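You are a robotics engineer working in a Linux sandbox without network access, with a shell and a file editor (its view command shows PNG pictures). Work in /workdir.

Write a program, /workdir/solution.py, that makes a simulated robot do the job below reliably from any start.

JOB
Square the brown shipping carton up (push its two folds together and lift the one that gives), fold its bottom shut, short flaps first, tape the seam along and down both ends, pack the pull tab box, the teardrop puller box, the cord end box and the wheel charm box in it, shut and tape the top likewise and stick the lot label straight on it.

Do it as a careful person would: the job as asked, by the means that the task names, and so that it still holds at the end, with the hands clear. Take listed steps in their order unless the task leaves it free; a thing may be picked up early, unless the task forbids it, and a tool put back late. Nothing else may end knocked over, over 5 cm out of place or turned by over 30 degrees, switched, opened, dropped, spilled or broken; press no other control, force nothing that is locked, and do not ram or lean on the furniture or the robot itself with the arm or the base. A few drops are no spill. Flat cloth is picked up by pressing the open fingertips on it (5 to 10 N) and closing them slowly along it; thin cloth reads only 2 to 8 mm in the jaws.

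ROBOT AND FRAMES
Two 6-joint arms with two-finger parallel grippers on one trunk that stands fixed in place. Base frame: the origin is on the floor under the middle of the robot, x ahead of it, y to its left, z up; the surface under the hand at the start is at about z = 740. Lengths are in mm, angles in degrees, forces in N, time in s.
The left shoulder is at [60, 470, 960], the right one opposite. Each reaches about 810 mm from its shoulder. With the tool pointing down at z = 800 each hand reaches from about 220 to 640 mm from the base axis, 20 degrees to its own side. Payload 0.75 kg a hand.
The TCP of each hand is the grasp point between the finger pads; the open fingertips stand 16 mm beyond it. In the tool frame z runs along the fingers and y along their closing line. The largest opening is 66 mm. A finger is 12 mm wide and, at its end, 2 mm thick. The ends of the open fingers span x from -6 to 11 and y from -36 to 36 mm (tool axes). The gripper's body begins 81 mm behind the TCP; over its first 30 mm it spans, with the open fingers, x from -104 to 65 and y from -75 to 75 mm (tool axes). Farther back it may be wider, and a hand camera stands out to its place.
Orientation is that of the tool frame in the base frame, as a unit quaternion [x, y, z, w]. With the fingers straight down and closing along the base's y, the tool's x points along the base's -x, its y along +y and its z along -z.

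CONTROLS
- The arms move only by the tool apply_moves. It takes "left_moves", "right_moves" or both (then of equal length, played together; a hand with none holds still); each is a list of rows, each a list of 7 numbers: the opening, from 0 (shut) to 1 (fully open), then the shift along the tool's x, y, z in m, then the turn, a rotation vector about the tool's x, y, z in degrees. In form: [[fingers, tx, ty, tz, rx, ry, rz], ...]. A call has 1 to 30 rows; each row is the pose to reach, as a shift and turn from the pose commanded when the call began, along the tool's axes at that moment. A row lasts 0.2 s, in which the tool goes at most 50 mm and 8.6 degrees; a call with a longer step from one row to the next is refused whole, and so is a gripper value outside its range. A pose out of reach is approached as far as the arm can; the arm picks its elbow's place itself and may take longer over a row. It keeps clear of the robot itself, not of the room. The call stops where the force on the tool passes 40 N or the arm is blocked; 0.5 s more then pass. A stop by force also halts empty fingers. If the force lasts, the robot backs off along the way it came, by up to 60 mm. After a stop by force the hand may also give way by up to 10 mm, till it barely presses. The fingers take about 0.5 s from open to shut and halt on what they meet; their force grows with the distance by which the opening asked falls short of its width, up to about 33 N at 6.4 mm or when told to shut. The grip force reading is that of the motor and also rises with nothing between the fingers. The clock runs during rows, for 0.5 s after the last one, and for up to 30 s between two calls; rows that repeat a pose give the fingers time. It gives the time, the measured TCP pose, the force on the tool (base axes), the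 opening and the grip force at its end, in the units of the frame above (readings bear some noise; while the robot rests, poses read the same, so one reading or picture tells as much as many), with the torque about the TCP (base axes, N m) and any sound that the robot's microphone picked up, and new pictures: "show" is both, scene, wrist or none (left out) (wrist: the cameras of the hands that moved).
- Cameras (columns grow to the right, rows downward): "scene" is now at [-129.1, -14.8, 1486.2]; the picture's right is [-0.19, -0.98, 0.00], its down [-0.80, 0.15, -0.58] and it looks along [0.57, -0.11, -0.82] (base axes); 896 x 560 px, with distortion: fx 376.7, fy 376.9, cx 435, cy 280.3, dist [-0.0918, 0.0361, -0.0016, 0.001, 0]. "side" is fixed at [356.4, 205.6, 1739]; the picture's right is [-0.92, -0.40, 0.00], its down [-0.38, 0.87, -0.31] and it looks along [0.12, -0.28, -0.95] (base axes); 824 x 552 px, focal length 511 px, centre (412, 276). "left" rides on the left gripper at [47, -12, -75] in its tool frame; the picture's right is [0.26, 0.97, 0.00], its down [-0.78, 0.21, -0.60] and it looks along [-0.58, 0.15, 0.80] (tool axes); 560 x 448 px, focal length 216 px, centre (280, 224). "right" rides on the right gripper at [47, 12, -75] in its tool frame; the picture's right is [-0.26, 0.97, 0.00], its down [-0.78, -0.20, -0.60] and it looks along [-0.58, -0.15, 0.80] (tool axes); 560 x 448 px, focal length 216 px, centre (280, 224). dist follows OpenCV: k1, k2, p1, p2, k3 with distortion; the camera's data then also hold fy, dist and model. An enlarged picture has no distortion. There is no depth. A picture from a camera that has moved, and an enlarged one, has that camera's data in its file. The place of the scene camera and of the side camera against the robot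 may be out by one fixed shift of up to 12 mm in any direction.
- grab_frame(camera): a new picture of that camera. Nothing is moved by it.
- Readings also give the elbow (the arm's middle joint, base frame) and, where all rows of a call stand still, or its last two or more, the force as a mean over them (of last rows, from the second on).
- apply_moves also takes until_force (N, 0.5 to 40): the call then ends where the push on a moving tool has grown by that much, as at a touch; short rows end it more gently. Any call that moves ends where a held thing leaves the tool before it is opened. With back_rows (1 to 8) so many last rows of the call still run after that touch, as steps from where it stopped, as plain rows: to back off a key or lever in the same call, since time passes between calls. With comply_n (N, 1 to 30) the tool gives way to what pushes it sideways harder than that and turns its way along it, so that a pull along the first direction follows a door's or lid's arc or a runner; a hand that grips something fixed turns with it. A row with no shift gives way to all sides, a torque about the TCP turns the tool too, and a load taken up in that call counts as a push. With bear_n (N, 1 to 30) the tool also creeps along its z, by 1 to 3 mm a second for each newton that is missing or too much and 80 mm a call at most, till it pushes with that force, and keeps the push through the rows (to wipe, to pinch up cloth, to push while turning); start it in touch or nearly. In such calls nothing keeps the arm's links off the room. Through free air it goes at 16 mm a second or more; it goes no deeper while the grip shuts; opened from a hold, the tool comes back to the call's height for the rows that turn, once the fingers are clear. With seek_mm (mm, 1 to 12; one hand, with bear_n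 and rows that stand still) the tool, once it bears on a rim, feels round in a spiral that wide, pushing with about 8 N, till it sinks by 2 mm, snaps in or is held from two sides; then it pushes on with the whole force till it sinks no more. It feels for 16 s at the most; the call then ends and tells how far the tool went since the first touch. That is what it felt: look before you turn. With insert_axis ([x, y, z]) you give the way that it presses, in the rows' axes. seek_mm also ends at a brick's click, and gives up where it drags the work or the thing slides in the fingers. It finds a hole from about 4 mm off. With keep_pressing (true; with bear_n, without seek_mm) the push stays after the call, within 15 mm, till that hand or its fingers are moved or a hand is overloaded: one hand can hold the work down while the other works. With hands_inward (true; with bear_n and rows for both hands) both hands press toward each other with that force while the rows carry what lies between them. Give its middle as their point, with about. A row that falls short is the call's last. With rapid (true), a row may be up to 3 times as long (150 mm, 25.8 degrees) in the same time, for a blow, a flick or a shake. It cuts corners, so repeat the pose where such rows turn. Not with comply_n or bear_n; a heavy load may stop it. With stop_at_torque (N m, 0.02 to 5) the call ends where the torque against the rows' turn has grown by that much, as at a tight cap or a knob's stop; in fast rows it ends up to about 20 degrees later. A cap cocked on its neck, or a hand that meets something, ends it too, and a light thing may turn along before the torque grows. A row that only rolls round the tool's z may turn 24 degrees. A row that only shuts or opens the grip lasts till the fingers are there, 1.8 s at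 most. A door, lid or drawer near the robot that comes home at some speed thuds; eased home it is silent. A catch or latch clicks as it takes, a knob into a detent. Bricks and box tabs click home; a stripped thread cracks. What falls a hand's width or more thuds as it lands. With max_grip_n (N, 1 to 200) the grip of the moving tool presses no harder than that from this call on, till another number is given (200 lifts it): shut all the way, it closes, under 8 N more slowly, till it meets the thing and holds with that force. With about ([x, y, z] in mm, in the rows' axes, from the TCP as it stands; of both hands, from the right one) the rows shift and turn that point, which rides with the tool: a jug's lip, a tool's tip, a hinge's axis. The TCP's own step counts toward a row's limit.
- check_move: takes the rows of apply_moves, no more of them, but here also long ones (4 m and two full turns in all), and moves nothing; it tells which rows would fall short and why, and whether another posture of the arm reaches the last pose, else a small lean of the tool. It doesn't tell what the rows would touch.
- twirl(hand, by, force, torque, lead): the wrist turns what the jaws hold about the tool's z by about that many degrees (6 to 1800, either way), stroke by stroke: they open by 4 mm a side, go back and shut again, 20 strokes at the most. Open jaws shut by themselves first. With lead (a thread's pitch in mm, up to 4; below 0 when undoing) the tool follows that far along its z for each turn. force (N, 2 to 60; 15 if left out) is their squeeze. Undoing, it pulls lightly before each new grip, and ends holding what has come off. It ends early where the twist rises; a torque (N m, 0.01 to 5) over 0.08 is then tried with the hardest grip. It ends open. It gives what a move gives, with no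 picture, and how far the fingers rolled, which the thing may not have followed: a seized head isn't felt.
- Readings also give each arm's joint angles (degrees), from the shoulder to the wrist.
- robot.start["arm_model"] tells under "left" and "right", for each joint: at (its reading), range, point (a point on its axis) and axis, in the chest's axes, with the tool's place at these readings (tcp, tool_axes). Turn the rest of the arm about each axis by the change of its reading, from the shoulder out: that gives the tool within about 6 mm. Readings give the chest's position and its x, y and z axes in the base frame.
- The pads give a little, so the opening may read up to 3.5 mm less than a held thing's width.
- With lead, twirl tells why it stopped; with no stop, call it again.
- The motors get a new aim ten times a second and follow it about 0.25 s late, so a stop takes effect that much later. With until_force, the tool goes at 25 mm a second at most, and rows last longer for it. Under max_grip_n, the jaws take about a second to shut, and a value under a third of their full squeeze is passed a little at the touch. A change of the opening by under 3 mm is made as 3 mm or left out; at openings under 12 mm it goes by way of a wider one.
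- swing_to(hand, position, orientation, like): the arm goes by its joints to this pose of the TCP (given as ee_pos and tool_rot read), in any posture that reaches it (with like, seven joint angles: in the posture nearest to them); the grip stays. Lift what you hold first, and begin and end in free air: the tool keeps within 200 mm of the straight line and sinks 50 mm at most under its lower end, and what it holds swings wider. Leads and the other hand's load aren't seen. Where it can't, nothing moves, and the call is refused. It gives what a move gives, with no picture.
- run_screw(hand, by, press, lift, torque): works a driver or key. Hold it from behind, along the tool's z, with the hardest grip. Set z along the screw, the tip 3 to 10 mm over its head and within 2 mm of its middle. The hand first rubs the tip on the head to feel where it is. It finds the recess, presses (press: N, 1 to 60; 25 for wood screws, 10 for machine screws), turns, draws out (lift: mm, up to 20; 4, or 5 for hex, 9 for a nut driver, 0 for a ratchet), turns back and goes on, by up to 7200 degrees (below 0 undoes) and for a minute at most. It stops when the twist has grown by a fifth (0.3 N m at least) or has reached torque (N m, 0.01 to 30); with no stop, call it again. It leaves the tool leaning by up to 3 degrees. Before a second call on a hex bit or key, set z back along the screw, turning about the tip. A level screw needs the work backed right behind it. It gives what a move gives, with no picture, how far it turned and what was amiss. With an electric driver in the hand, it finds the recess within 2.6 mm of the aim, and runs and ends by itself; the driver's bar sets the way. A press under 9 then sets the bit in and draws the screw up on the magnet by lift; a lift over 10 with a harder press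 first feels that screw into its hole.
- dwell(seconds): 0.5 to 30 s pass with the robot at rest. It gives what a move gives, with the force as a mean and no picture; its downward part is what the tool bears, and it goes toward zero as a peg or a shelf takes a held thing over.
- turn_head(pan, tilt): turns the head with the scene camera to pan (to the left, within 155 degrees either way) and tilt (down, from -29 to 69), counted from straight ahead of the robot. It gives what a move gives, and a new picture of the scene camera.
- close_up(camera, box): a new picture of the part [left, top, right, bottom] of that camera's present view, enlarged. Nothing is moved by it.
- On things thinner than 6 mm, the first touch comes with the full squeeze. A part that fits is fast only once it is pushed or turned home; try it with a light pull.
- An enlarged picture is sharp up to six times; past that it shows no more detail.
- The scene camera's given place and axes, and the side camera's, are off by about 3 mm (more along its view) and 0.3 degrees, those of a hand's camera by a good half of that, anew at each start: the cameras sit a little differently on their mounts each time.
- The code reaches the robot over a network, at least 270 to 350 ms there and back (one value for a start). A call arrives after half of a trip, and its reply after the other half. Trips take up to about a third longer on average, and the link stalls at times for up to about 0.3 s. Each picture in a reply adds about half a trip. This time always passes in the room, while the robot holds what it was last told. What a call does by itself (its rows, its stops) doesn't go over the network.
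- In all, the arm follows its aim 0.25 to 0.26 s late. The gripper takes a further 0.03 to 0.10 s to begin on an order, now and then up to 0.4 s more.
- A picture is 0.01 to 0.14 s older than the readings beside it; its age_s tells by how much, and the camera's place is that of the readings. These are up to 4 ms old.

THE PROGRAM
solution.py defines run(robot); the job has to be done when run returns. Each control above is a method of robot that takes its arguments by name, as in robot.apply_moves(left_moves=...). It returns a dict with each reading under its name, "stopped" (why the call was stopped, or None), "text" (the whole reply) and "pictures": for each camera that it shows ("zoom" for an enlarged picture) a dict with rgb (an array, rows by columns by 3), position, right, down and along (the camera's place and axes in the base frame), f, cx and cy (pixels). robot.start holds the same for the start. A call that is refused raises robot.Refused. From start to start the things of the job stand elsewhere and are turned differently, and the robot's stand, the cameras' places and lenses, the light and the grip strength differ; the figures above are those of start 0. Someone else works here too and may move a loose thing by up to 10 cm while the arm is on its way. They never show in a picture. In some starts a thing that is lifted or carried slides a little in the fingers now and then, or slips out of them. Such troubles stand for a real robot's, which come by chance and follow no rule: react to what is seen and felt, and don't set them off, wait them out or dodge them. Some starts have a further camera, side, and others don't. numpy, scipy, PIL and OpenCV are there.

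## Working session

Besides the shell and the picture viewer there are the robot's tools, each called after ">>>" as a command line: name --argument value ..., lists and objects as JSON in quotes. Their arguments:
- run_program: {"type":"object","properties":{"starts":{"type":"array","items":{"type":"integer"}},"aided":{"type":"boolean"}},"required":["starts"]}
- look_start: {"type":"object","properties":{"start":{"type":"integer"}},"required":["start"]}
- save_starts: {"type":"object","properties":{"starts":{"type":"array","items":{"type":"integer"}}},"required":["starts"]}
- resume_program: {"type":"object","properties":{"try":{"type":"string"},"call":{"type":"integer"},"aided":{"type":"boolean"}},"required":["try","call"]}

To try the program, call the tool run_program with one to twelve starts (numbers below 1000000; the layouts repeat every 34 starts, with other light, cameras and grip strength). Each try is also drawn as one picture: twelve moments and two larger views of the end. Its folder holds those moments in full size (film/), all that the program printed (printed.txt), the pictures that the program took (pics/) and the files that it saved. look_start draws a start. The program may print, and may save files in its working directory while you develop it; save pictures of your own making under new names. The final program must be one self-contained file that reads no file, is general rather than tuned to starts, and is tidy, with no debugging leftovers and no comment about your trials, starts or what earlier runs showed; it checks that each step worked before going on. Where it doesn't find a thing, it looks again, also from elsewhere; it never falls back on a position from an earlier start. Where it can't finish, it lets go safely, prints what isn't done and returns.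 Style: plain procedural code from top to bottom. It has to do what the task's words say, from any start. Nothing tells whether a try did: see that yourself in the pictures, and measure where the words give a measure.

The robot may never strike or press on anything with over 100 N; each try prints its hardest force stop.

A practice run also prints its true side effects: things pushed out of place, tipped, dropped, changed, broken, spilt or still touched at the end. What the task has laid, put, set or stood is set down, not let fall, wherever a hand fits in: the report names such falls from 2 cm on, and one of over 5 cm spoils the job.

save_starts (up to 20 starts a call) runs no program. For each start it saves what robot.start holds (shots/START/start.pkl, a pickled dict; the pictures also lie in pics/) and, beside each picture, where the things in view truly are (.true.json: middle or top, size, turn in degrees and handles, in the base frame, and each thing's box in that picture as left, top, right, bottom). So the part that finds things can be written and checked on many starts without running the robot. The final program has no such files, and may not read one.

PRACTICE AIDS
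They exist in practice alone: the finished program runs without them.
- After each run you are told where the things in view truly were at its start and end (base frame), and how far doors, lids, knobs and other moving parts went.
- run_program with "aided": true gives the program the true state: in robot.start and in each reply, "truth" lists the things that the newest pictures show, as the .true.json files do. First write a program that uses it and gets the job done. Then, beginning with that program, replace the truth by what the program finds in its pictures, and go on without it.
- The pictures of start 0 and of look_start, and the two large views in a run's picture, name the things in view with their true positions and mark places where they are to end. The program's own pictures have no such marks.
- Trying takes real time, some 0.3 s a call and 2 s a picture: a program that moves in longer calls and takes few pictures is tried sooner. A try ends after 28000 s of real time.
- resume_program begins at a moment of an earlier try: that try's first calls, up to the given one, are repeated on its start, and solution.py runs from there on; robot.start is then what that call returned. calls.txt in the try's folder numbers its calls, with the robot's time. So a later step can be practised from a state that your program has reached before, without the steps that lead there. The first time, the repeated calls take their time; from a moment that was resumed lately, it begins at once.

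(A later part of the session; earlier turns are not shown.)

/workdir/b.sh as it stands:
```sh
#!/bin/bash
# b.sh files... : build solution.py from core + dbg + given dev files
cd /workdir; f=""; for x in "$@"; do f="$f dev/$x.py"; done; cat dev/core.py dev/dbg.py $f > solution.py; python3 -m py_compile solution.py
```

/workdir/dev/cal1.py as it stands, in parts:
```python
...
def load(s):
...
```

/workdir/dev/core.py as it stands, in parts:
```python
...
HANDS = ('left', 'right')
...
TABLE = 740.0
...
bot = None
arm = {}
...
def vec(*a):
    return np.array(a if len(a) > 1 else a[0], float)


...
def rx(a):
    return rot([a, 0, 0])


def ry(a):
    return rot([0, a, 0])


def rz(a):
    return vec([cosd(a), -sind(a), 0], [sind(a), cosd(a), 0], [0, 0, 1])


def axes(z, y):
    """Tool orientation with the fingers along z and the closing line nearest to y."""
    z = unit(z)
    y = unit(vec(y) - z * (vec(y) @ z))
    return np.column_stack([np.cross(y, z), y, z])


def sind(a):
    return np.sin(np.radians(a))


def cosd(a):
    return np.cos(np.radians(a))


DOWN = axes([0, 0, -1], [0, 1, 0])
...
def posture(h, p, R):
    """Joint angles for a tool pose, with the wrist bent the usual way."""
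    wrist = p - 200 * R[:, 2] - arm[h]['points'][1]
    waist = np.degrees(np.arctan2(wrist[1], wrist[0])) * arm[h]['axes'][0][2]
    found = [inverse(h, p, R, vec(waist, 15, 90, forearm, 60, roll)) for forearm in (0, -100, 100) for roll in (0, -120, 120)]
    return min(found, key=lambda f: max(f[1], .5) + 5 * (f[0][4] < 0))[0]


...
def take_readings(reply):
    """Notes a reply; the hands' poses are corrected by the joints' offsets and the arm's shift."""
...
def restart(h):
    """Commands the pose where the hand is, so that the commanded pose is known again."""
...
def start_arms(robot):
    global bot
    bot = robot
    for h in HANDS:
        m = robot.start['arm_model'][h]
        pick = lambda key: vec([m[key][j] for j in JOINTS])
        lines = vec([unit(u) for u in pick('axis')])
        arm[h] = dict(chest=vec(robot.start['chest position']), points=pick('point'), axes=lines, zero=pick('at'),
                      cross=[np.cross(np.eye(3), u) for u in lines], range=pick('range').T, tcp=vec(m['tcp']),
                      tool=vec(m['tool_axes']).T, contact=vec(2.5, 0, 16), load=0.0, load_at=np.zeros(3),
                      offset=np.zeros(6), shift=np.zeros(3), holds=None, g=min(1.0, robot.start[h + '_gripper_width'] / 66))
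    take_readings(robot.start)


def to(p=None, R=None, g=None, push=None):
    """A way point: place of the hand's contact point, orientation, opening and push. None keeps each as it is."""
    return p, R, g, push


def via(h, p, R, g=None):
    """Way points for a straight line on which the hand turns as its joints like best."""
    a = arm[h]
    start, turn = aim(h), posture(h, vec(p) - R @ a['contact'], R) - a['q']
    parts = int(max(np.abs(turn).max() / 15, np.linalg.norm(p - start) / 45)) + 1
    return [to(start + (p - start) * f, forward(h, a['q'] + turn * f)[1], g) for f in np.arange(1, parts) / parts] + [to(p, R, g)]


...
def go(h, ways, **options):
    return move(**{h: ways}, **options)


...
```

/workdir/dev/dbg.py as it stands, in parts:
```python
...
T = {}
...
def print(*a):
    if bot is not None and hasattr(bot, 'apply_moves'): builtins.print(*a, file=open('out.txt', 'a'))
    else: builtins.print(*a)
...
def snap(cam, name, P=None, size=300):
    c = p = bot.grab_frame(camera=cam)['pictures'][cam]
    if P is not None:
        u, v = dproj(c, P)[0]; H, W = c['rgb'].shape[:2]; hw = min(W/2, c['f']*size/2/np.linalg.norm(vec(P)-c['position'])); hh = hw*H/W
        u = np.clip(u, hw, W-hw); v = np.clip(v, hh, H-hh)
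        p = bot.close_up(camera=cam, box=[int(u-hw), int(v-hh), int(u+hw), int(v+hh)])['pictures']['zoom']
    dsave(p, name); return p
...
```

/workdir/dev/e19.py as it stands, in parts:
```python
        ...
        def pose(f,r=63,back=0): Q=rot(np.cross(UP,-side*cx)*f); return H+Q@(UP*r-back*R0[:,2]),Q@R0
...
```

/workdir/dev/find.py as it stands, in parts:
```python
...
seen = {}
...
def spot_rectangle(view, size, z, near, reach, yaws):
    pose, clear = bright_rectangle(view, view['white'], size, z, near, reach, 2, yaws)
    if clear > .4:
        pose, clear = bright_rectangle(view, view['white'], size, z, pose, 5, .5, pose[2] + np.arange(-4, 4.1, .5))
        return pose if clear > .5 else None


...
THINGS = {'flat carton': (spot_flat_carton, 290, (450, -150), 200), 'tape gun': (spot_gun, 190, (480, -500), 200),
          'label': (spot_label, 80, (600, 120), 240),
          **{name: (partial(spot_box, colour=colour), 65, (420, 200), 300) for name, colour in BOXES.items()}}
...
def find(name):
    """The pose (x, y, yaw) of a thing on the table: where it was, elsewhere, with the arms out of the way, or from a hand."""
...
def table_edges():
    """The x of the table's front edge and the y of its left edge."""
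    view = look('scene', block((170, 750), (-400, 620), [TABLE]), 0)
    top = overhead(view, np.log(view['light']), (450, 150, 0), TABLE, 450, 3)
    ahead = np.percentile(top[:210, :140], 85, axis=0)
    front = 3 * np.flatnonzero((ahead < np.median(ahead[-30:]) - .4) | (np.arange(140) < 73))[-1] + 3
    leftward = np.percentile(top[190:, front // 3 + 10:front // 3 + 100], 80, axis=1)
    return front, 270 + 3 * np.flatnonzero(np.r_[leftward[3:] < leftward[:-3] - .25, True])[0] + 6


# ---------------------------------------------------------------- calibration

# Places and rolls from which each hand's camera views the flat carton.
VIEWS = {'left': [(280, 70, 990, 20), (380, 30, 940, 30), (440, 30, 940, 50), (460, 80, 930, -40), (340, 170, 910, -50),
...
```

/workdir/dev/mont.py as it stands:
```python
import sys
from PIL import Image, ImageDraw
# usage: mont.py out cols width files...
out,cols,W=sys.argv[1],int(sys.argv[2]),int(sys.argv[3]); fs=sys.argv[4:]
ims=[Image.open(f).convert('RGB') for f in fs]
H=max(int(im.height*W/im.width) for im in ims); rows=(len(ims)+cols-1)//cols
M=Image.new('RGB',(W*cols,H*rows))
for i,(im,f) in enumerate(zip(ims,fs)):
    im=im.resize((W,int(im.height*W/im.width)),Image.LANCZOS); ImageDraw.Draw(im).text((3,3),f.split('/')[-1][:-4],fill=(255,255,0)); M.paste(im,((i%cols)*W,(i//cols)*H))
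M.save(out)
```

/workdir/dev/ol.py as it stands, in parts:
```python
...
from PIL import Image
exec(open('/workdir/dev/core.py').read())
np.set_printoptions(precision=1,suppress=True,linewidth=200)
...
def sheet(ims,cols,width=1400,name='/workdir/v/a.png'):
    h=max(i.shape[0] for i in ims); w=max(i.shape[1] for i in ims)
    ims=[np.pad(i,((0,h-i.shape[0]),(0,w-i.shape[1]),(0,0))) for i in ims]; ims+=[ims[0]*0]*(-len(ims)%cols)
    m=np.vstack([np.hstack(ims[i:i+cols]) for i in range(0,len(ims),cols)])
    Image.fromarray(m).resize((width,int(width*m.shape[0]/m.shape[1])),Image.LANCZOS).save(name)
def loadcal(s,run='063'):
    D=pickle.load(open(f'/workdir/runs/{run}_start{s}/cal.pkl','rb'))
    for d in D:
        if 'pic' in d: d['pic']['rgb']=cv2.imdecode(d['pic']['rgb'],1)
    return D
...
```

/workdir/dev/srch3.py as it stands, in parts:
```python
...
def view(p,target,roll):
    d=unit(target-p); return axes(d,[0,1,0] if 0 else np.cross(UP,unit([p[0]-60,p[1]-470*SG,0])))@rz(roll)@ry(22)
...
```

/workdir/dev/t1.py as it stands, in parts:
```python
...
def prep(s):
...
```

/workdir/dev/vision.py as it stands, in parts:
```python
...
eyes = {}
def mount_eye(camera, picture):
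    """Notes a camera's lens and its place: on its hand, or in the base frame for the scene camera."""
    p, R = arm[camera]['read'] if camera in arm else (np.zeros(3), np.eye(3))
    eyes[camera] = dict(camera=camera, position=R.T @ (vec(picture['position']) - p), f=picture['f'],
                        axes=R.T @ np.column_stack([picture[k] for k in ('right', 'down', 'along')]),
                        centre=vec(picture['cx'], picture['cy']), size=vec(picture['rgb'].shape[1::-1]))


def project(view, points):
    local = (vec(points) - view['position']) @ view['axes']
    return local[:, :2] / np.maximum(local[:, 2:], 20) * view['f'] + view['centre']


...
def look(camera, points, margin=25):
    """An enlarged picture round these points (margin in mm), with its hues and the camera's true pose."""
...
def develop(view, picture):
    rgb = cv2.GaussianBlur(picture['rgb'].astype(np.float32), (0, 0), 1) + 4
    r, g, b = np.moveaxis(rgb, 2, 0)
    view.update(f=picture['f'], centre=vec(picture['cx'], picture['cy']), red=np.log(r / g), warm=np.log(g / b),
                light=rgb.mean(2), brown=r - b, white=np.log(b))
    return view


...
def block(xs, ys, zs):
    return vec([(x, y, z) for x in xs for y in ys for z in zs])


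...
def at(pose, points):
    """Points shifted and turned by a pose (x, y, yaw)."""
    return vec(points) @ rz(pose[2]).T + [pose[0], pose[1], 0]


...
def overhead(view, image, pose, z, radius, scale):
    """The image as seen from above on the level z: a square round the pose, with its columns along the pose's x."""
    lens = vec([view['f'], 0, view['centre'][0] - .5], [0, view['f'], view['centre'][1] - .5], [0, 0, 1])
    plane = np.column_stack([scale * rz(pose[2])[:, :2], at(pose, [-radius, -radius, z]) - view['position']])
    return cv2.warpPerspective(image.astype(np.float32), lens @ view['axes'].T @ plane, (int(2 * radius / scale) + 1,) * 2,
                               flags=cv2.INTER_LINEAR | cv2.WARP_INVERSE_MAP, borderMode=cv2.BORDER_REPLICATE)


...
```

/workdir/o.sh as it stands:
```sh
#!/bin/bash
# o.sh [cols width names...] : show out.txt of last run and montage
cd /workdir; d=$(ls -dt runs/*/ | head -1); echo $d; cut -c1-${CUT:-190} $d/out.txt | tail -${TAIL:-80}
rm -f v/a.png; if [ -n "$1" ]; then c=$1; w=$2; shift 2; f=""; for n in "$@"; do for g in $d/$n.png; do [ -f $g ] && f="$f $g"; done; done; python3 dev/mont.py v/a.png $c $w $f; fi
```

View /workdir/v/a.png

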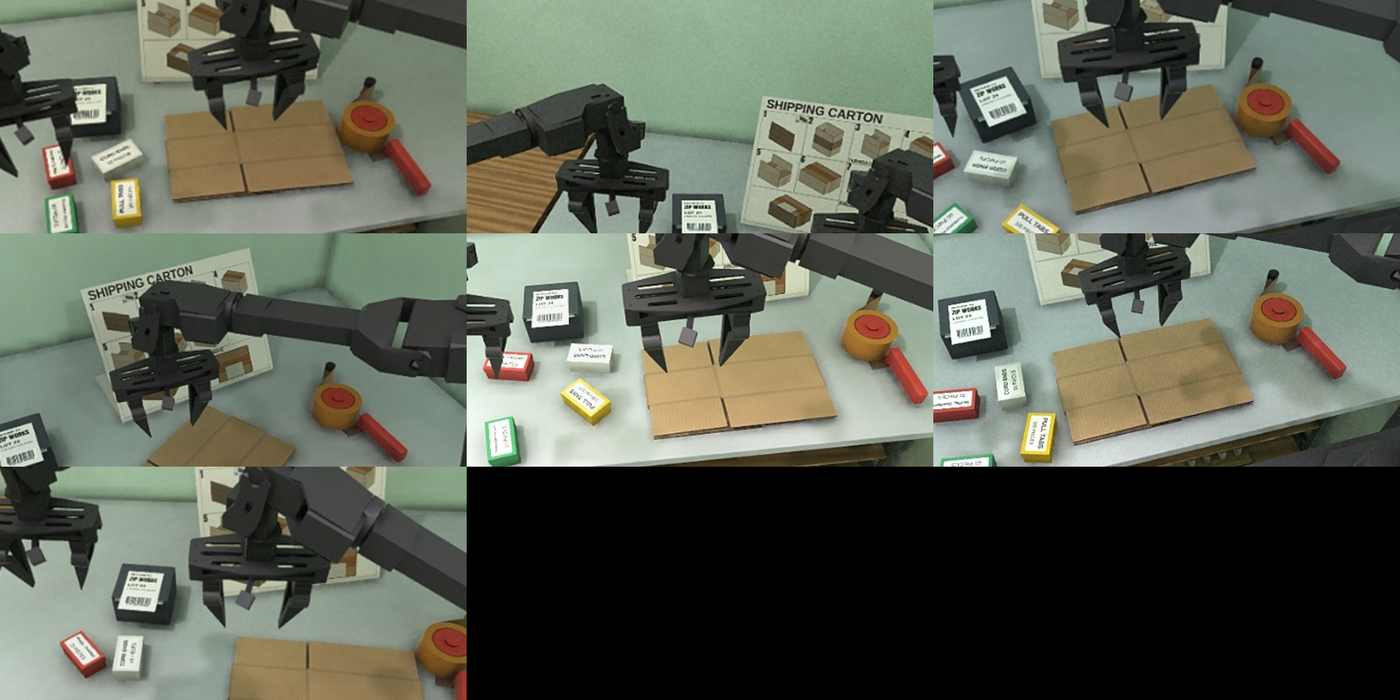

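```bash
cd /workdir; python3 - <<'E'
s=open('/workdir/dev/find.py').read()
a=s.index("    leftward = np.percentile"); b=s.index("\n\n# ---------------------------------------------------------------- calibration")
s=s[:a]+"""    bare = overhead(view, (view['warm'] < .3) & (view['light'] > 55), (450, 150, 0), TABLE, 450, 3)
    return front, 268 + 3 * np.r_[bare[190:, front // 3 + 10:front // 3 + 100].mean(1) < .2, True].argmax()
"""+s[b:]
s=s.replace("return pose if clear > .5 else None","return pose if clear > .4 else None")
open('/workdir/dev/find.py','w').write(s)
E
cat > dev/prep.py <<'E'


# ---------------------------------------------------------------- making room

PLATE_FRONT = 178
LIP, HOOK_X, OVERFOLD = vec(-114, -22, 0), -35, 150


def outline(pose, xs, ys):
    """A rectangle on the table, by its corners in order."""
    return at(pose, [(xs[0], ys[0], 0), (xs[1], ys[0], 0), (xs[1], ys[1], 0), (xs[0], ys[1], 0)])[:, :2]


def apart(a, b):
    """The gap between two such rectangles; below zero they overlap."""
    gaps_found = []
    for one, other in ((a, b), (b, a)):
        normal = (np.roll(one, -1, 0) - one)[:, ::-1] * [1, -1]
        normal /= np.linalg.norm(normal, axis=1, keepdims=True)
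        gaps_found.append(((other @ normal.T).min(0) - (one * normal).sum(1)).max())
    return max(gaps_found)


def feeder_outline():
    return outline(seen['label'], (-58, 88), (-61, 61))


def gun_outlines():
    return [outline(seen['tape gun'], *sides) for sides in (((-16, 92), (-30, 48)), ((-1, 77), (-45, 63)), ((-154, 0), (-31, -6)),
                                                           ((-35, 155), (-64, 25)))]


def hook(pose, angle, out=0):
    """Place and orientation for the right finger that holds the right fold up while the walls stand at that angle."""
    fold = vec(HOOK_X, -110 - 150 * cosd(angle) - 4 * sind(angle), 744 + 150 * sind(angle) - 4 * cosd(angle))
    under, slope = np.interp(angle, [2, 25], [4, 14]), max(angle, 54)
    return (at(pose, fold + under * vec(0, cosd(slope), -sind(slope)) - out * vec(0, sind(slope), cosd(slope))),
            rz(pose[2]) @ rx(np.interp(angle, [60, 150], [30, 50])) @ DOWN)


def squaring_room(pose, front, things):
    """The least room, in mm, that the arms, the table and the other things leave for squaring the carton at a pose."""
    def reach_left(h, wrist):
        return 552 - np.linalg.norm(at(pose, wrist) - arm[h]['points'][1])

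    sweep, beside = outline(pose, (-125, 125), (-265, 240)), outline(pose, (HOOK_X - 30, HOOK_X + 30), (-335, -260))
    room = min(reach_left('left', [-267, -22, 897]), reach_left('right', [HOOK_X, -170, 1065]), seen['label'][0] + 60 - sweep[:, 0].max(),
               at(pose, [(-270, -50, 0), (-270, 10, 0), (-125, -265, 0), (HOOK_X - 30, -373, 0)])[:, 0].min() - PLATE_FRONT,
               at(pose, [(-152, -22, 0), (HOOK_X - 15, -280, 0), (-60, 110, 0)])[:, 0].min() - front)
    return room if room < -30 else min([room] + [apart(zone, thing) for zone in (sweep, beside) for thing in things])


def squaring_pose(front):
    """The pose with room for squaring that is nearest to where the flat carton lies."""
    now, things = seen['flat carton'], gun_outlines() + [feeder_outline()]
    poses = [now] + list(block(range(370, 540, 10), range(-290, 30, 12), range(-45, 21, 5)))
    return max(poses, key=lambda pose: min(squaring_room(pose, front, things), 25) - np.linalg.norm((pose - now) * [1, 1, 3]) / 15)
E
cat > /tmp/a.py <<'E'
exec(open('/workdir/dev/ol.py').read()); exec(open('/workdir/dev/vision.py').read()); exec(open('/workdir/dev/find.py').read()); exec(open('/workdir/dev/prep.py').read())
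import time
class F: pass
f=F(); f.start=pickle.load(open('/workdir/shots/29/start.pkl','rb')); start_arms(f); print(arm['left']['points'][1])
L=pickle.load(open('/workdir/dev/layouts.pkl','rb')); L[1]['tape gun']=vec(500,-490,20)
for s,R in L.items():
    R['edges'][0]=max(219,round((R['label'][0]+26)/50)*50-400-(0 if s!=15 else 8)); seen.clear(); seen.update(R); t0=time.time()
    p=squaring_pose(R['edges'][0]); R['goal']=p; th=gun_outlines()+[feeder_outline()]
    print(s,R['flat carton'].round(),'->',p.round(),'room %.0f (now %.0f)'%(squaring_room(p,R['edges'][0],th),squaring_room(R['flat carton'],R['edges'][0],th)),'label',R['label'].round(),'%.1fs'%(time.time()-t0))
pickle.dump(L,open('/workdir/dev/layouts.pkl','wb'))
E
python3 /tmp/a.py
```

```text
[ 60. 470.   0.]
0 [ 519. -168.   -5.] -> [ 370. -290.  -45.] room -529 (now -598) label [645.  87.  -5.] 0.7s
1 [ 420. -115.   25.] -> [ 370. -290.  -45.] room -529 (now -605) label [654. 119.  12.] 0.7s
2 [ 459. -113.    2.] -> [ 370. -290.  -45.] room -529 (now -591) label [592.  98.  16.] 0.7s
3 [469. -88.  -0.] -> [ 370. -290.  -45.] room -529 (now -597) label [654. 165.   0.] 0.7s
4 [ 441. -126.   -1.] -> [ 370. -290.  -45.] room -529 (now -580) label [587. 166.   0.] 0.7s
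5 [ 330. -193.   37.] -> [ 370. -290.  -45.] room -529 (now -681) label [554. 115.   0.] 0.7s
6 [ 366. -237.   -0.] -> [ 370. -290.  -45.] room -529 (now -604) label [554.  15.   0.] 0.7s
7 [ 411. -154.    2.] -> [ 370. -290.  -45.] room -529 (now -570) label [575.  96.  13.] 0.7s
8 [ 398. -198.   32.] -> [ 370. -290.  -45.] room -529 (now -674) label [604.  70.   3.] 0.7s
9 [411. -84.  18.] -> [ 370. -290.  -45.] room -529 (now -596) label [604. 215.   0.] 0.7s
10 [ 529. -185.    4.] -> [ 370. -290.  -45.] room -529 (now -609) label [654. 115.   0.] 0.7s
11 [ 514. -161.   -8.] -> [ 370. -290.  -45.] room -529 (now -593) label [638.  75.   9.] 0.7s
12 [ 487. -140.  -26.] -> [ 370. -290.  -45.] room -529 (now -577) label [645. 171. -11.] 0.7s
13 [470. -87.  -0.] -> [ 370. -290.  -45.] room -529 (now -597) label [654. 165.   0.] 0.7s
14 [ 479. -134.    0.] -> [ 370. -290.  -45.] room -529 (now -592) label [654. 115.   0.] 0.7s
15 [ 504. -140.    1.] -> [ 370. -290.  -45.] room -529 (now -601) label [704. 158.   1.] 0.7s
16 [ 464. -140.   -1.] -> [ 370. -290.  -45.] room -529 (now -586) label [654. 115.   0.] 0.7s
17 [ 358. -105.   15.] -> [ 370. -290.  -45.] room -529 (now -573) label [598. 157.  11.] 0.7s
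18 [ 433. -208.    5.] -> [ 370. -290.  -45.] room -529 (now -606) label [596.  21.   8.] 0.7s
19 [ 468. -211.  -16.] -> [ 370. -290.  -45.] room -529 (now -567) label [601.  37.   0.] 0.7s
20 [ 452. -272.   20.] -> [ 370. -290.  -45.] room -529 (now -696) label [598.  69.   0.] 0.7s
21 [ 436. -239.  -28.] -> [ 370. -290.  -45.] room -529 (now -550) label [605.  58. -18.] 0.7s
22 [ 431. -131.   16.] -> [ 370. -290.  -45.] room -529 (now -593) label [647.  98.  -1.] 0.6s
23 [ 383. -212.   -0.] -> [ 370. -290.  -45.] room -529 (now -589) label [604.  65.   0.] 0.7s
24 [488. -87. -23.] -> [ 370. -290.  -45.] room -529 (now -588) label [600. 175.  -8.] 0.7s
25 [ 403. -195.    7.] -> [ 370. -290.  -45.] room -529 (now -602) label [603.  80.  -6.] 0.7s
26 [ 472. -137.   -0.] -> [ 370. -290.  -45.] room -529 (now -589) label [654. 115.   0.] 0.6s
27 [ 417. -127.   -5.] -> [ 370. -290.  -45.] room -529 (now -570) label [594. 174.  -3.] 0.7s
28 [ 476. -102.   28.] -> [ 370. -290.  -45.] room -529 (now -627) label [640.  75. -17.] 0.7s
29 [503. -33.  -2.] -> [ 370. -290.  -45.] room -529 (now -618) label [654. 215.   0.] 0.6s
30 [ 433. -145.  -19.] -> [ 370. -290.  -45.] room -529 (now -564) label [599. 164.   5.] 0.7s
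31 [ 409. -224.    7.] -> [ 370. -290.  -45.] room -529 (now -620) label [604.  65.   0.] 0.7s
32 [ 427. -240.   21.] -> [ 370. -290.  -45.] room -529 (now -675) label [592.  46.   6.] 0.7s
33 [ 501. -197.   -5.] -> [ 370. -290.  -45.] room -529 (now -588) label [622. 102.  -4.] 0.7s
```

```bash
cd /workdir; python3 - <<'E'
s=open('/workdir/dev/core.py').read()
s=s.replace("    take_readings(robot.start)\n","        arm[h]['shoulder'] = arm[h]['chest'] + arm[h]['points'][1]\n    take_readings(robot.start)\n")
s=s.replace("wrist = p - 200 * R[:, 2] - arm[h]['points'][1]","wrist = p - 200 * R[:, 2] - arm[h]['shoulder']")
open('/workdir/dev/core.py','w').write(s)
E
sed -i "s/arm\[h\]\['points'\]\[1\]/arm[h]['shoulder']/" dev/prep.py dev/find.py; python3 /tmp/a.py | cut -c1-100
```

```text
[ 60. 470.   0.]
0 [ 519. -168.   -5.] -> [ 460. -182.  -35.] room 5 (now -118) label [645.  87.  -5.] 1.5s
1 [ 420. -115.   25.] -> [460.  22.  10.] room 13 (now -181) label [654. 119.  12.] 1.2s
2 [ 459. -113.    2.] -> [430.  22.  15.] room -11 (now -80) label [592.  98.  16.] 1.1s
3 [469. -88.  -0.] -> [ 480. -122.  -25.] room 14 (now -48) label [654. 165.   0.] 1.2s
4 [ 441. -126.   -1.] -> [ 450. -122.  -20.] room -3 (now -74) label [587. 166.   0.] 1.2s
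5 [ 330. -193.   37.] -> [ 430. -158.  -20.] room -20 (now -297) label [554. 115.   0.] 1.0s
6 [ 366. -237.   -0.] -> [ 430. -182.  -25.] room -31 (now -180) label [554.  15.   0.] 1.0s
7 [ 411. -154.    2.] -> [ 420. -170.  -30.] room -17 (now -113) label [575.  96.  13.] 1.0s
8 [ 398. -198.   32.] -> [440. -26.   5.] room -13 (now -286) label [604.  70.   3.] 1.4s
9 [411. -84.  18.] -> [440.  -2.  10.] room -6 (now -117) label [604. 215.   0.] 1.4s
10 [ 529. -185.    4.] -> [460.  22.  10.] room 13 (now -178) label [654. 115.   0.] 1.5s
11 [ 514. -161.   -8.] -> [450.  10.  10.] room 4 (now -93) label [638.  75.   9.] 1.6s
12 [ 487. -140.  -26.] -> [ 470. -122.  -25.] room 20 (now -0) label [645. 171. -11.] 1.7s
13 [470. -87.  -0.] -> [ 480. -122.  -25.] room 11 (now -46) label [654. 165.   0.] 0.9s
14 [ 479. -134.    0.] -> [460.  22.  10.] room 13 (now -97) label [654. 115.   0.] 0.9s
15 [ 504. -140.    1.] -> [ 520. -122.  -25.] room 7 (now -111) label [704. 158.   1.] 0.7s
16 [ 464. -140.   -1.] -> [460.  22.  10.] room 13 (now -94) label [654. 115.   0.] 0.8s
17 [ 358. -105.   15.] -> [ 440. -122.  -25.] room -4 (now -116) label [598. 157.  11.] 0.8s
18 [ 433. -208.    5.] -> [430. -14.  10.] room -16 (now -184) label [596.  21.   8.] 1.3s
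19 [ 468. -211.  -16.] -> [ 430. -218.  -35.] room -22 (now -95) label [601.  37.   0.] 1.4s
20 [ 452. -272.   20.] -> [ 430. -206.  -35.] room -15 (now -318) label [598.  69.   0.] 1.4s
21 [ 436. -239.  -28.] -> [ 440. -206.  -35.] room -15 (now -67) label [605.  58. -18.] 1.5s
22 [ 431. -131.   16.] -> [460.  -2.   5.] room 6 (now -158) label [647.  98.  -1.] 1.4s
23 [ 383. -212.   -0.] -> [ 430. -194.  -30.] room -16 (now -155) label [604.  65.   0.] 0.7s
24 [488. -87. -23.] -> [ 450. -110.  -20.] room 1 (now -38) label [600. 175.  -8.] 0.7s
25 [ 403. -195.    7.] -> [ 430. -182.  -30.] room -7 (now -176) label [603.  80.  -6.] 0.7s
26 [ 472. -137.   -0.] -> [460.  22.  10.] room 13 (now -97) label [654. 115.   0.] 0.8s
27 [ 417. -127.   -5.] -> [ 450. -110.  -20.] room 1 (now -53) label [594. 174.  -3.] 0.7s
28 [ 476. -102.   28.] -> [450. -14.   5.] room -5 (now -190) label [640.  75. -17.] 1.6s
29 [503. -33.  -2.] -> [480. -86. -20.] room 25 (now -41) label [654. 215.   0.] 1.5s
30 [ 433. -145.  -19.] -> [ 450. -122.  -20.] room -0 (now -17) label [599. 164.   5.] 1.3s
31 [ 409. -224.    7.] -> [ 430. -194.  -30.] room -16 (now -206) label [604.  65.   0.] 1.4s
32 [ 427. -240.   21.] -> [430. -38.   5.] room -18 (now -288) label [592.  46.   6.] 1.3s
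33 [ 501. -197.   -5.] -> [ 440. -170.  -30.] room 3 (now -140) label [622. 102.  -4.] 1.3s
```

```bash
cd /workdir; cat > dev/e35.py <<'E'
def run(robot):
    start_arms(robot)
    for h in HANDS: restart(h)
    RL=ry(-45)@rz(-90)@DOWN; arm['left']['contact']=vec(2.5,0,16)
    go('left',via('left',vec(380,60,900),RL,0)+[to([380,60,800])])
    p0,R0=arm['left']['sent']
    for x in (340,320,310,300,290,280,270,260):
        p=vec(x,60,744)-RL@vec(2.5,0,16)
        r=bot.check_move(left_moves=[[0,*map(float,R0.T@(p-p0)/1000),0,0,0]]); print(x,r['text'][:260].replace('\n',' / '))
    go('right',via('right',vec(330,-200,830),axes([-.5,0,-.85],[0,1,0]),1))
    go('right',to(vec(300,-200,800),axes([-.7,0,-.7],[0,1,0]),1))
    snap('right','d0'); snap('side','d1'); snap('left','d2')
E
./b.sh vision e35
```

```text
(no output)
```

>>> run_program --starts '[15]'

```text
start 15: the program ran to its end; ended at 15 s after 16 calls; force stops 0; side effects: none; picture: runs/064_start15/film.png
truly, at the start (base frame, mm): brown shipping carton middle [509.0, -138.0, 742.0], turned -89.0 degrees; pull tab box middle [480.0, 93.0, 757.0], turned 41.0 degrees; brown shipping carton inside top [469.0, -139.0, 818.0], turned -89.0 degrees; teardrop puller box middle [401.0, 250.0, 757.0], turned 9.0 degrees; cord end box middle [600.0, 81.0, 757.0], turned 79.0 degrees; wheel charm box middle [598.0, 253.0, 757.0], turned -102.0 degrees; lot label middle [704.0, 158.0, 815.0], turned -89.0 degrees; brown shipping carton left bottom flap middle [429.0, -105.0, 748.0], turned to 0.0 degrees (shut 90.0, open 0.0); brown shipping carton front bottom flap middle [425.0, -140.0, 742.0], turned to 0.0 degrees (shut 90.0, open 0.0); brown shipping carton left wall middle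 [508.0, -103.0, 748.0], turned to 2.0 degrees (shut 90.0, open 0.0); brown shipping carton back bottom flap middle [428.0, -290.0, 751.0], turned to 0.0 degrees (shut 90.0, open 0.0); brown shipping carton right bottom flap middle [433.0, -325.0, 744.0], turned to -0.0 degrees (shut 90.0, open 0.0); label feeder middle [730.0, 158.0, 777.0], turned -89.0 degrees; brown shipping carton back wall middle [512.0, -288.0, 751.0], turned to 178.0 degrees (shut 90.0, open 0.0); brown shipping carton left top flap middle [588.0, -102.0, 748.0], turned to 0.0 degrees (shut 90.0, open 0.0)
truly, at the end (base frame, mm): brown shipping carton middle [509.0, -138.0, 742.0], turned -89.0 degrees; pull tab box middle [480.0, 93.0, 757.0], turned 41.0 degrees; brown shipping carton inside top [469.0, -139.0, 818.0], turned -89.0 degrees; teardrop puller box middle [401.0, 250.0, 757.0], turned 9.0 degrees; cord end box middle [600.0, 81.0, 757.0], turned 79.0 degrees; wheel charm box middle [598.0, 253.0, 757.0], turned -102.0 degrees; lot label middle [704.0, 158.0, 815.0], turned -89.0 degrees; brown shipping carton front bottom flap middle [425.0, -140.0, 742.0], turned to 0.0 degrees (shut 90.0, open 0.0); brown shipping carton back bottom flap middle [428.0, -290.0, 751.0], turned to 0.0 degrees (shut 90.0, open 0.0); brown shipping carton left bottom flap middle [429.0, -105.0, 748.0], turned to 0.0 degrees (shut 90.0, open 0.0); brown shipping carton left wall middle [508.0, -103.0, 748.0], turned to 2.0 degrees (shut 90.0, open 0.0); brown shipping carton back wall middle [512.0, -288.0, 751.0], turned to 178.0 degrees (shut 90.0, open 0.0); brown shipping carton left top flap middle [588.0, -102.0, 748.0], turned to 0.0 degrees (shut 90.0, open 0.0); brown shipping carton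 front top flap middle [593.0, -137.0, 742.0], turned to 0.0 degrees (shut 90.0, open 0.0); brown shipping carton back top flap middle [596.0, -287.0, 751.0], turned to 0.0 degrees (shut 90.0, open 0.0); label feeder middle [730.0, 158.0, 777.0], turned -89.0 degrees
truly, parts that move: brown shipping carton left bottom flap turns from 90 (shut) to 0 (open) degrees: 0 at the start, 0 to 0 on the way, 0 at the end; brown shipping carton front bottom flap turns from 90 (shut) to 0 (open) degrees: 0 at the start, 0 to 0 on the way, 0 at the end; brown shipping carton left wall turns from 90 (shut) to 0 (open) degrees: 2 at the start, 2 to 2 on the way, 2 at the end; brown shipping carton back bottom flap turns from 90 (shut) to 0 (open) degrees: 0 at the start, 0 to 0 on the way, 0 at the end; brown shipping carton right bottom flap turns from 90 (shut) to 0 (open) degrees: -0 at the start, -0 to -0 on the way, -0 at the end; brown shipping carton back wall turns from 90 (shut) to 0 (open) degrees: 178 at the start, 178 to 178 on the way, 178 at the end; brown shipping carton left top flap turns from 90 (shut) to 0 (open) degrees: 0 at the start, 0 to 0 on the way, 0 at the end; brown shipping carton front top flap turns from 90 (shut) to 0 (open) degrees: 0 at the start, 0 to 0 on the way, 0 at the end
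```

```bash
cd /workdir; CUT=300 ./o.sh 3 1500 d0 d1 d2
```

```text
runs/064_start15/
340 every row is in reach
320 left hand would fall short: row 1 (row 1: the arm would meet the robot's body; short by 4.0 mm and 0.0 degrees; another posture of the arm reaches the last pose)
310 left hand would fall short: row 1 (row 1: the arm would meet the robot's body; short by 11.0 mm and 0.0 degrees; no clear posture reaches the last pose from here; it does with the tool turned by [0.0, 15.0, 0.0] degrees about the base axes)
300 left hand would fall short: row 1 (row 1: the arm would meet the robot's body; short by 15.0 mm and 0.0 degrees; no clear posture reaches the last pose from here; it does with the tool turned by [0.0, 30.0, 0.0] degrees about the base axes)
290 left hand would fall short: row 1 (row 1: the arm would meet the robot's body; short by 27.0 mm and 0.0 degrees; no clear posture reaches the last pose from here; it does with the tool turned by [0.0, 30.0, 0.0] degrees about the base axes)
280 left hand would fall short: row 1 (row 1: the arm would meet the robot's body; short by 38.0 mm and 0.0 degrees; no clear posture reaches the last pose from here)
270 left hand would fall short: row 1 (row 1: the arm would meet the robot's body; short by 47.0 mm and 0.0 degrees; no clear posture reaches the last pose from here)
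260 left hand would fall short: row 1 (row 1: the arm would meet the robot's body; short by 57.0 mm and 0.0 degrees; no clear posture reaches the last pose from here)
```

View /workdir/v/a.png

```text
read_image /workdir/v/a.png failed: ret.returncode=1, ret.stderr=b'convert: the picture is 4500x1200 pixels; each side may be at most 4096\n'
```

```bash
cd /workdir; CUT=10 TAIL=0 ./o.sh 3 480 d0 d1 d2
```

```text
runs/064_start15/
```

View /workdir/v/a.png

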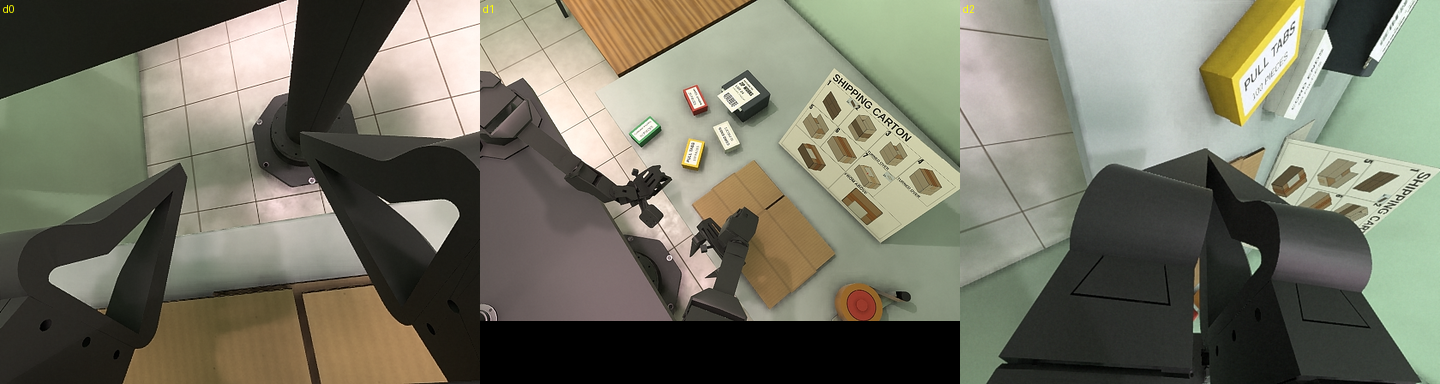

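```bash
cd /workdir; python3 - <<'E'
s=open('/workdir/dev/prep.py').read()
a=s.index("def squaring_room")
s=s[:a]+'''def lip_hold(pose, x, y, z):
    """Place and orientation for the shut left fingers, leaning back so that the upper layer can rise past them."""
    return at(pose, [x, y, z]), rz(pose[2]) @ ry(-45) @ rx(-10) @ rz(-90) @ DOWN


def far_things():
    """Points of whatever stands behind the flat carton, told by its sharp edges."""
    x, y = seen['label'][:2]
    view = look('scene', block((x, x + 200), (y - 550, y), [TABLE]), 0)
    dy, dx = np.gradient(overhead(view, cv2.GaussianBlur(np.log(view['light']), (0, 0), 1.5), (x + 230, y - 320, 0), TABLE, 220, 2), 2)
    points = np.argwhere(np.hypot(dx, dy)[:, :90] > .025)[::5, ::-1] * 2.0 + [x + 10, y - 540]
    known = [outline(seen['flat carton'], (-140, 145), (-280, 130)), outline(seen['tape gun'], (-160, 240), (-140, 80))]
    return vec([(x + 200, y)] + [p for p in points if all(cv2.pointPolygonTest(k.astype(np.float32), tuple(p), False) < 0 for k in known)])


def squaring_room(pose, front, things, behind):
    """The least room, in mm, that the arms, the table and the other things leave for squaring the carton at a pose."""
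    def slack(h, wrist):
        return 555 - np.linalg.norm(at(pose, wrist) - arm[h]['shoulder'])

    room = min(slack('left', [-265, LIP_Y + 37, 895]), slack('right', [HOOK_X, -170, 1000]),
               at(pose, [(-255, LIP_Y, 0), (-270, LIP_Y + 40, 0), (-125, -265, 0), (HOOK_X - 30, -373, 0)])[:, 0].min() - PLATE_FRONT,
               at(pose, [(-140, LIP_Y + 40, 0), (-125, LIP_Y, 0), (HOOK_X - 10, -275, 0)])[:, 0].min() - front)
    if room < -30:
        return room
    zones = outline(pose, (-122, 122), (-262, 232)), outline(pose, (HOOK_X - 30, HOOK_X + 30), (-330, -260))
    beyond = (behind - pose[:2]) @ rz(pose[2])[:2, :2]
    return min(room, np.maximum(beyond[:, 0] - 122, beyond[:, 1] - 232).min(), *[apart(zone, thing) for zone in zones for thing in things])


def squaring_pose(front):
    """A pose with room for squaring, near to where the flat carton lies."""
    now, things, behind = seen['flat carton'], gun_outlines() + [feeder_outline()], far_things()
    poses = [now] + list(block(range(390, 540, 8), range(-290, 0, 8), range(-36, 10, 4)))
    return max(poses, key=lambda pose: min(squaring_room(pose, front, things, behind), 20) - np.linalg.norm((pose - now) * [1, 1, 3]) / 20)
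'''
s=s.replace("PLATE_FRONT = 178\nLIP, HOOK_X, OVERFOLD = vec(-114, -22, 0), -35, 150","PLATE_FRONT = 187\nLIP_Y, HOOK_X = 50, -35")
open('/workdir/dev/prep.py','w').write(s)
E
cat > /tmp/b.py <<'E'
exec(open('/workdir/dev/ol.py').read()); exec(open('/workdir/dev/vision.py').read()); exec(open('/workdir/dev/find.py').read()); exec(open('/workdir/dev/prep.py').read())
class F: pass
ims=[]
for s in (29,4,27,6,15,20,9,21):
    DD=loadcal(s); D={d['tag']:d for d in DD}; f=F(); f.start=D['truth']['start']; start_arms(f); mount_eye('scene',D['scene']['pic'])
    big=develop(dict(eyes['scene']),D['table']['pic']); look=lambda *a:big
    for n,(spot,radius,home,reach) in THINGS.items(): seen[n]=spot(big,home,reach)
    front,left=table_edges(); B=far_things(); p=squaring_pose(front); th=gun_outlines()+[feeder_outline()]
    print(s,front,left,seen['flat carton'].round(),p,squaring_room(p,front,th,B).round(),'poster',B[:,0].min()-seen['label'][0])
    im=D['table']['pic']['rgb'].copy(); pr=lambda P:project(big,np.column_stack([P,np.full(len(P),740)])).astype(np.int32)
    for q in pr(B): cv2.circle(im,tuple(map(int,q)),1,(255,0,0),-1)
    for o in th+[outline(p,(-122,122),(-262,232))]: cv2.polylines(im,[pr(o)],True,(0,0,255),1)
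    ims.append(im[80:480,120:860])
sheet(ims,3,1500)
E
python3 /tmp/b.py; sed -i 's/^L=pickle.load/far_things=lambda:vec([(seen["label"][0]+85,y) for y in np.arange(-450,-140,20)+seen["label"][1]])\nL=pickle.load/; s/,th)/,th,far_things())/g' /tmp/a.py; python3 /tmp/a.py | awk '{printf "%s%s",substr($0,1,75),(NR%2?"  |":"\n")}' | sed 's/  */ /g; s/label[^|]*//g'
```

```text
29 273 601 [502. -30.  -2.] [494. -82. -12.] 20.0 poster 50.0
4 240 493 [ 441. -126.   -1.] [ 430. -130.  -24.] 20.0 poster 72.0
27 243 601 [ 417. -127.   -5.] [ 430. -106.  -24.] 18.0 poster 64.0
6 219 346 [ 367. -236.   -0.] [ 406. -258.  -24.] -7.0 poster 92.0
15 324 556 [ 503. -140.    1.] [ 486. -122.    0.] 21.0 poster 32.0
20 243 394 [ 452. -274.   20.] [ 430. -226.  -24.] 17.0 poster 60.0
9 234 598 [411. -84.  18.] [422. -66. -24.] 11.0 poster 98.0
21 243 397 [ 437. -240.  -28.] [ 446. -226.  -28.] 20.0 poster 32.0
[ 60. 470. 0.] |0 [ 519. -168. -5.] -> [ 438. -178. -28.] room 16 (now -39) 
1 [ 420. -115. 25.] -> [478. -74. 8.] room 11 (now -74) |2 [ 459. -113. 2.] -> [ 414. -162. -28.] room -8 (now -46) 
3 [469. -88. -0.] -> [ 446. -122. -16.] room 20 (now 4) |4 [ 441. -126. -1.] -> [ 430. -130. -20.] room 20 (now -13) 
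5 [ 330. -193. 37.] -> [ 430. -194. -20.] room 20 (now -203) |6 [ 366. -237. -0.] -> [ 406. -258. -24.] room -7 (now -91) 
7 [ 411. -154. 2.] -> [ 414. -178. -24.] room 0 (now -49) |8 [ 398. -198. 32.] -> [ 430. -218. -24.] room 21 (now -184) 
9 [411. -84. 18.] -> [422. -66. -24.] room 13 (now -60) |10 [ 529. -185. 4.] -> [ 478. -178. -16.] room 21 (now -70) 
11 [ 514. -161. -8.] -> [ 430. -202. -24.] room 21 (now -57) |12 [ 487. -140. -26.] -> [ 487. -140. -26.] room 25 (now 25) 
13 [470. -87. -0.] -> [ 446. -114. -16.] room 19 (now 4) |14 [ 479. -134. 0.] -> [ 446. -170. -16.] room 20 (now -4) 
15 [ 504. -140. 1.] -> [ 502. -114. 0.] room 20 (now -5) |16 [ 464. -140. -1.] -> [ 446. -170. -16.] room 18 (now 7) 
17 [ 358. -105. 15.] -> [ 438. -138. -28.] room 16 (now -113) |18 [ 433. -208. 5.] -> [ 414. -242. -24.] room -0 (now -73) 
19 [ 468. -211. -16.] -> [ 422. -234. -24.] room 9 (now -31) |20 [ 452. -272. 20.] -> [ 430. -218. -24.] room 19 (now -208) 
21 [ 436. -239. -28.] -> [ 446. -226. -28.] room 20 (now 12) |22 [ 431. -131. 16.] -> [ 430. -178. -20.] room 20 (now -47) 
23 [ 383. -212. -0.] -> [ 422. -210. -24.] room 10 (now -74) |24 [488. -87. -23.] -> [ 470. -122. -16.] room 20 (now -21) 
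25 [ 403. -195. 7.] -> [ 438. -210. -28.] room 16 (now -65) |26 [ 472. -137. -0.] -> [ 446. -170. -16.] room 18 (now 2) 
27 [ 417. -127. -5.] -> [ 438. -114. -24.] room 17 (now -31) |28 [ 476. -102. 28.] -> [ 454. -194. -20.] room 20 (now -81) 
29 [503. -33. -2.] -> [494. -82. -12.] room 20 (now -37) |30 [ 433. -145. -19.] -> [ 430. -146. -20.] room 20 (now 18) 
31 [ 409. -224. 7.] -> [ 430. -218. -24.] room 18 (now -94) |32 [ 427. -240. 21.] -> [ 422. -234. -24.] room 11 (now -179) 
33 [ 501. -197. -5.] -> [ 454. -194. -28.] room 23 (now -37) |
```

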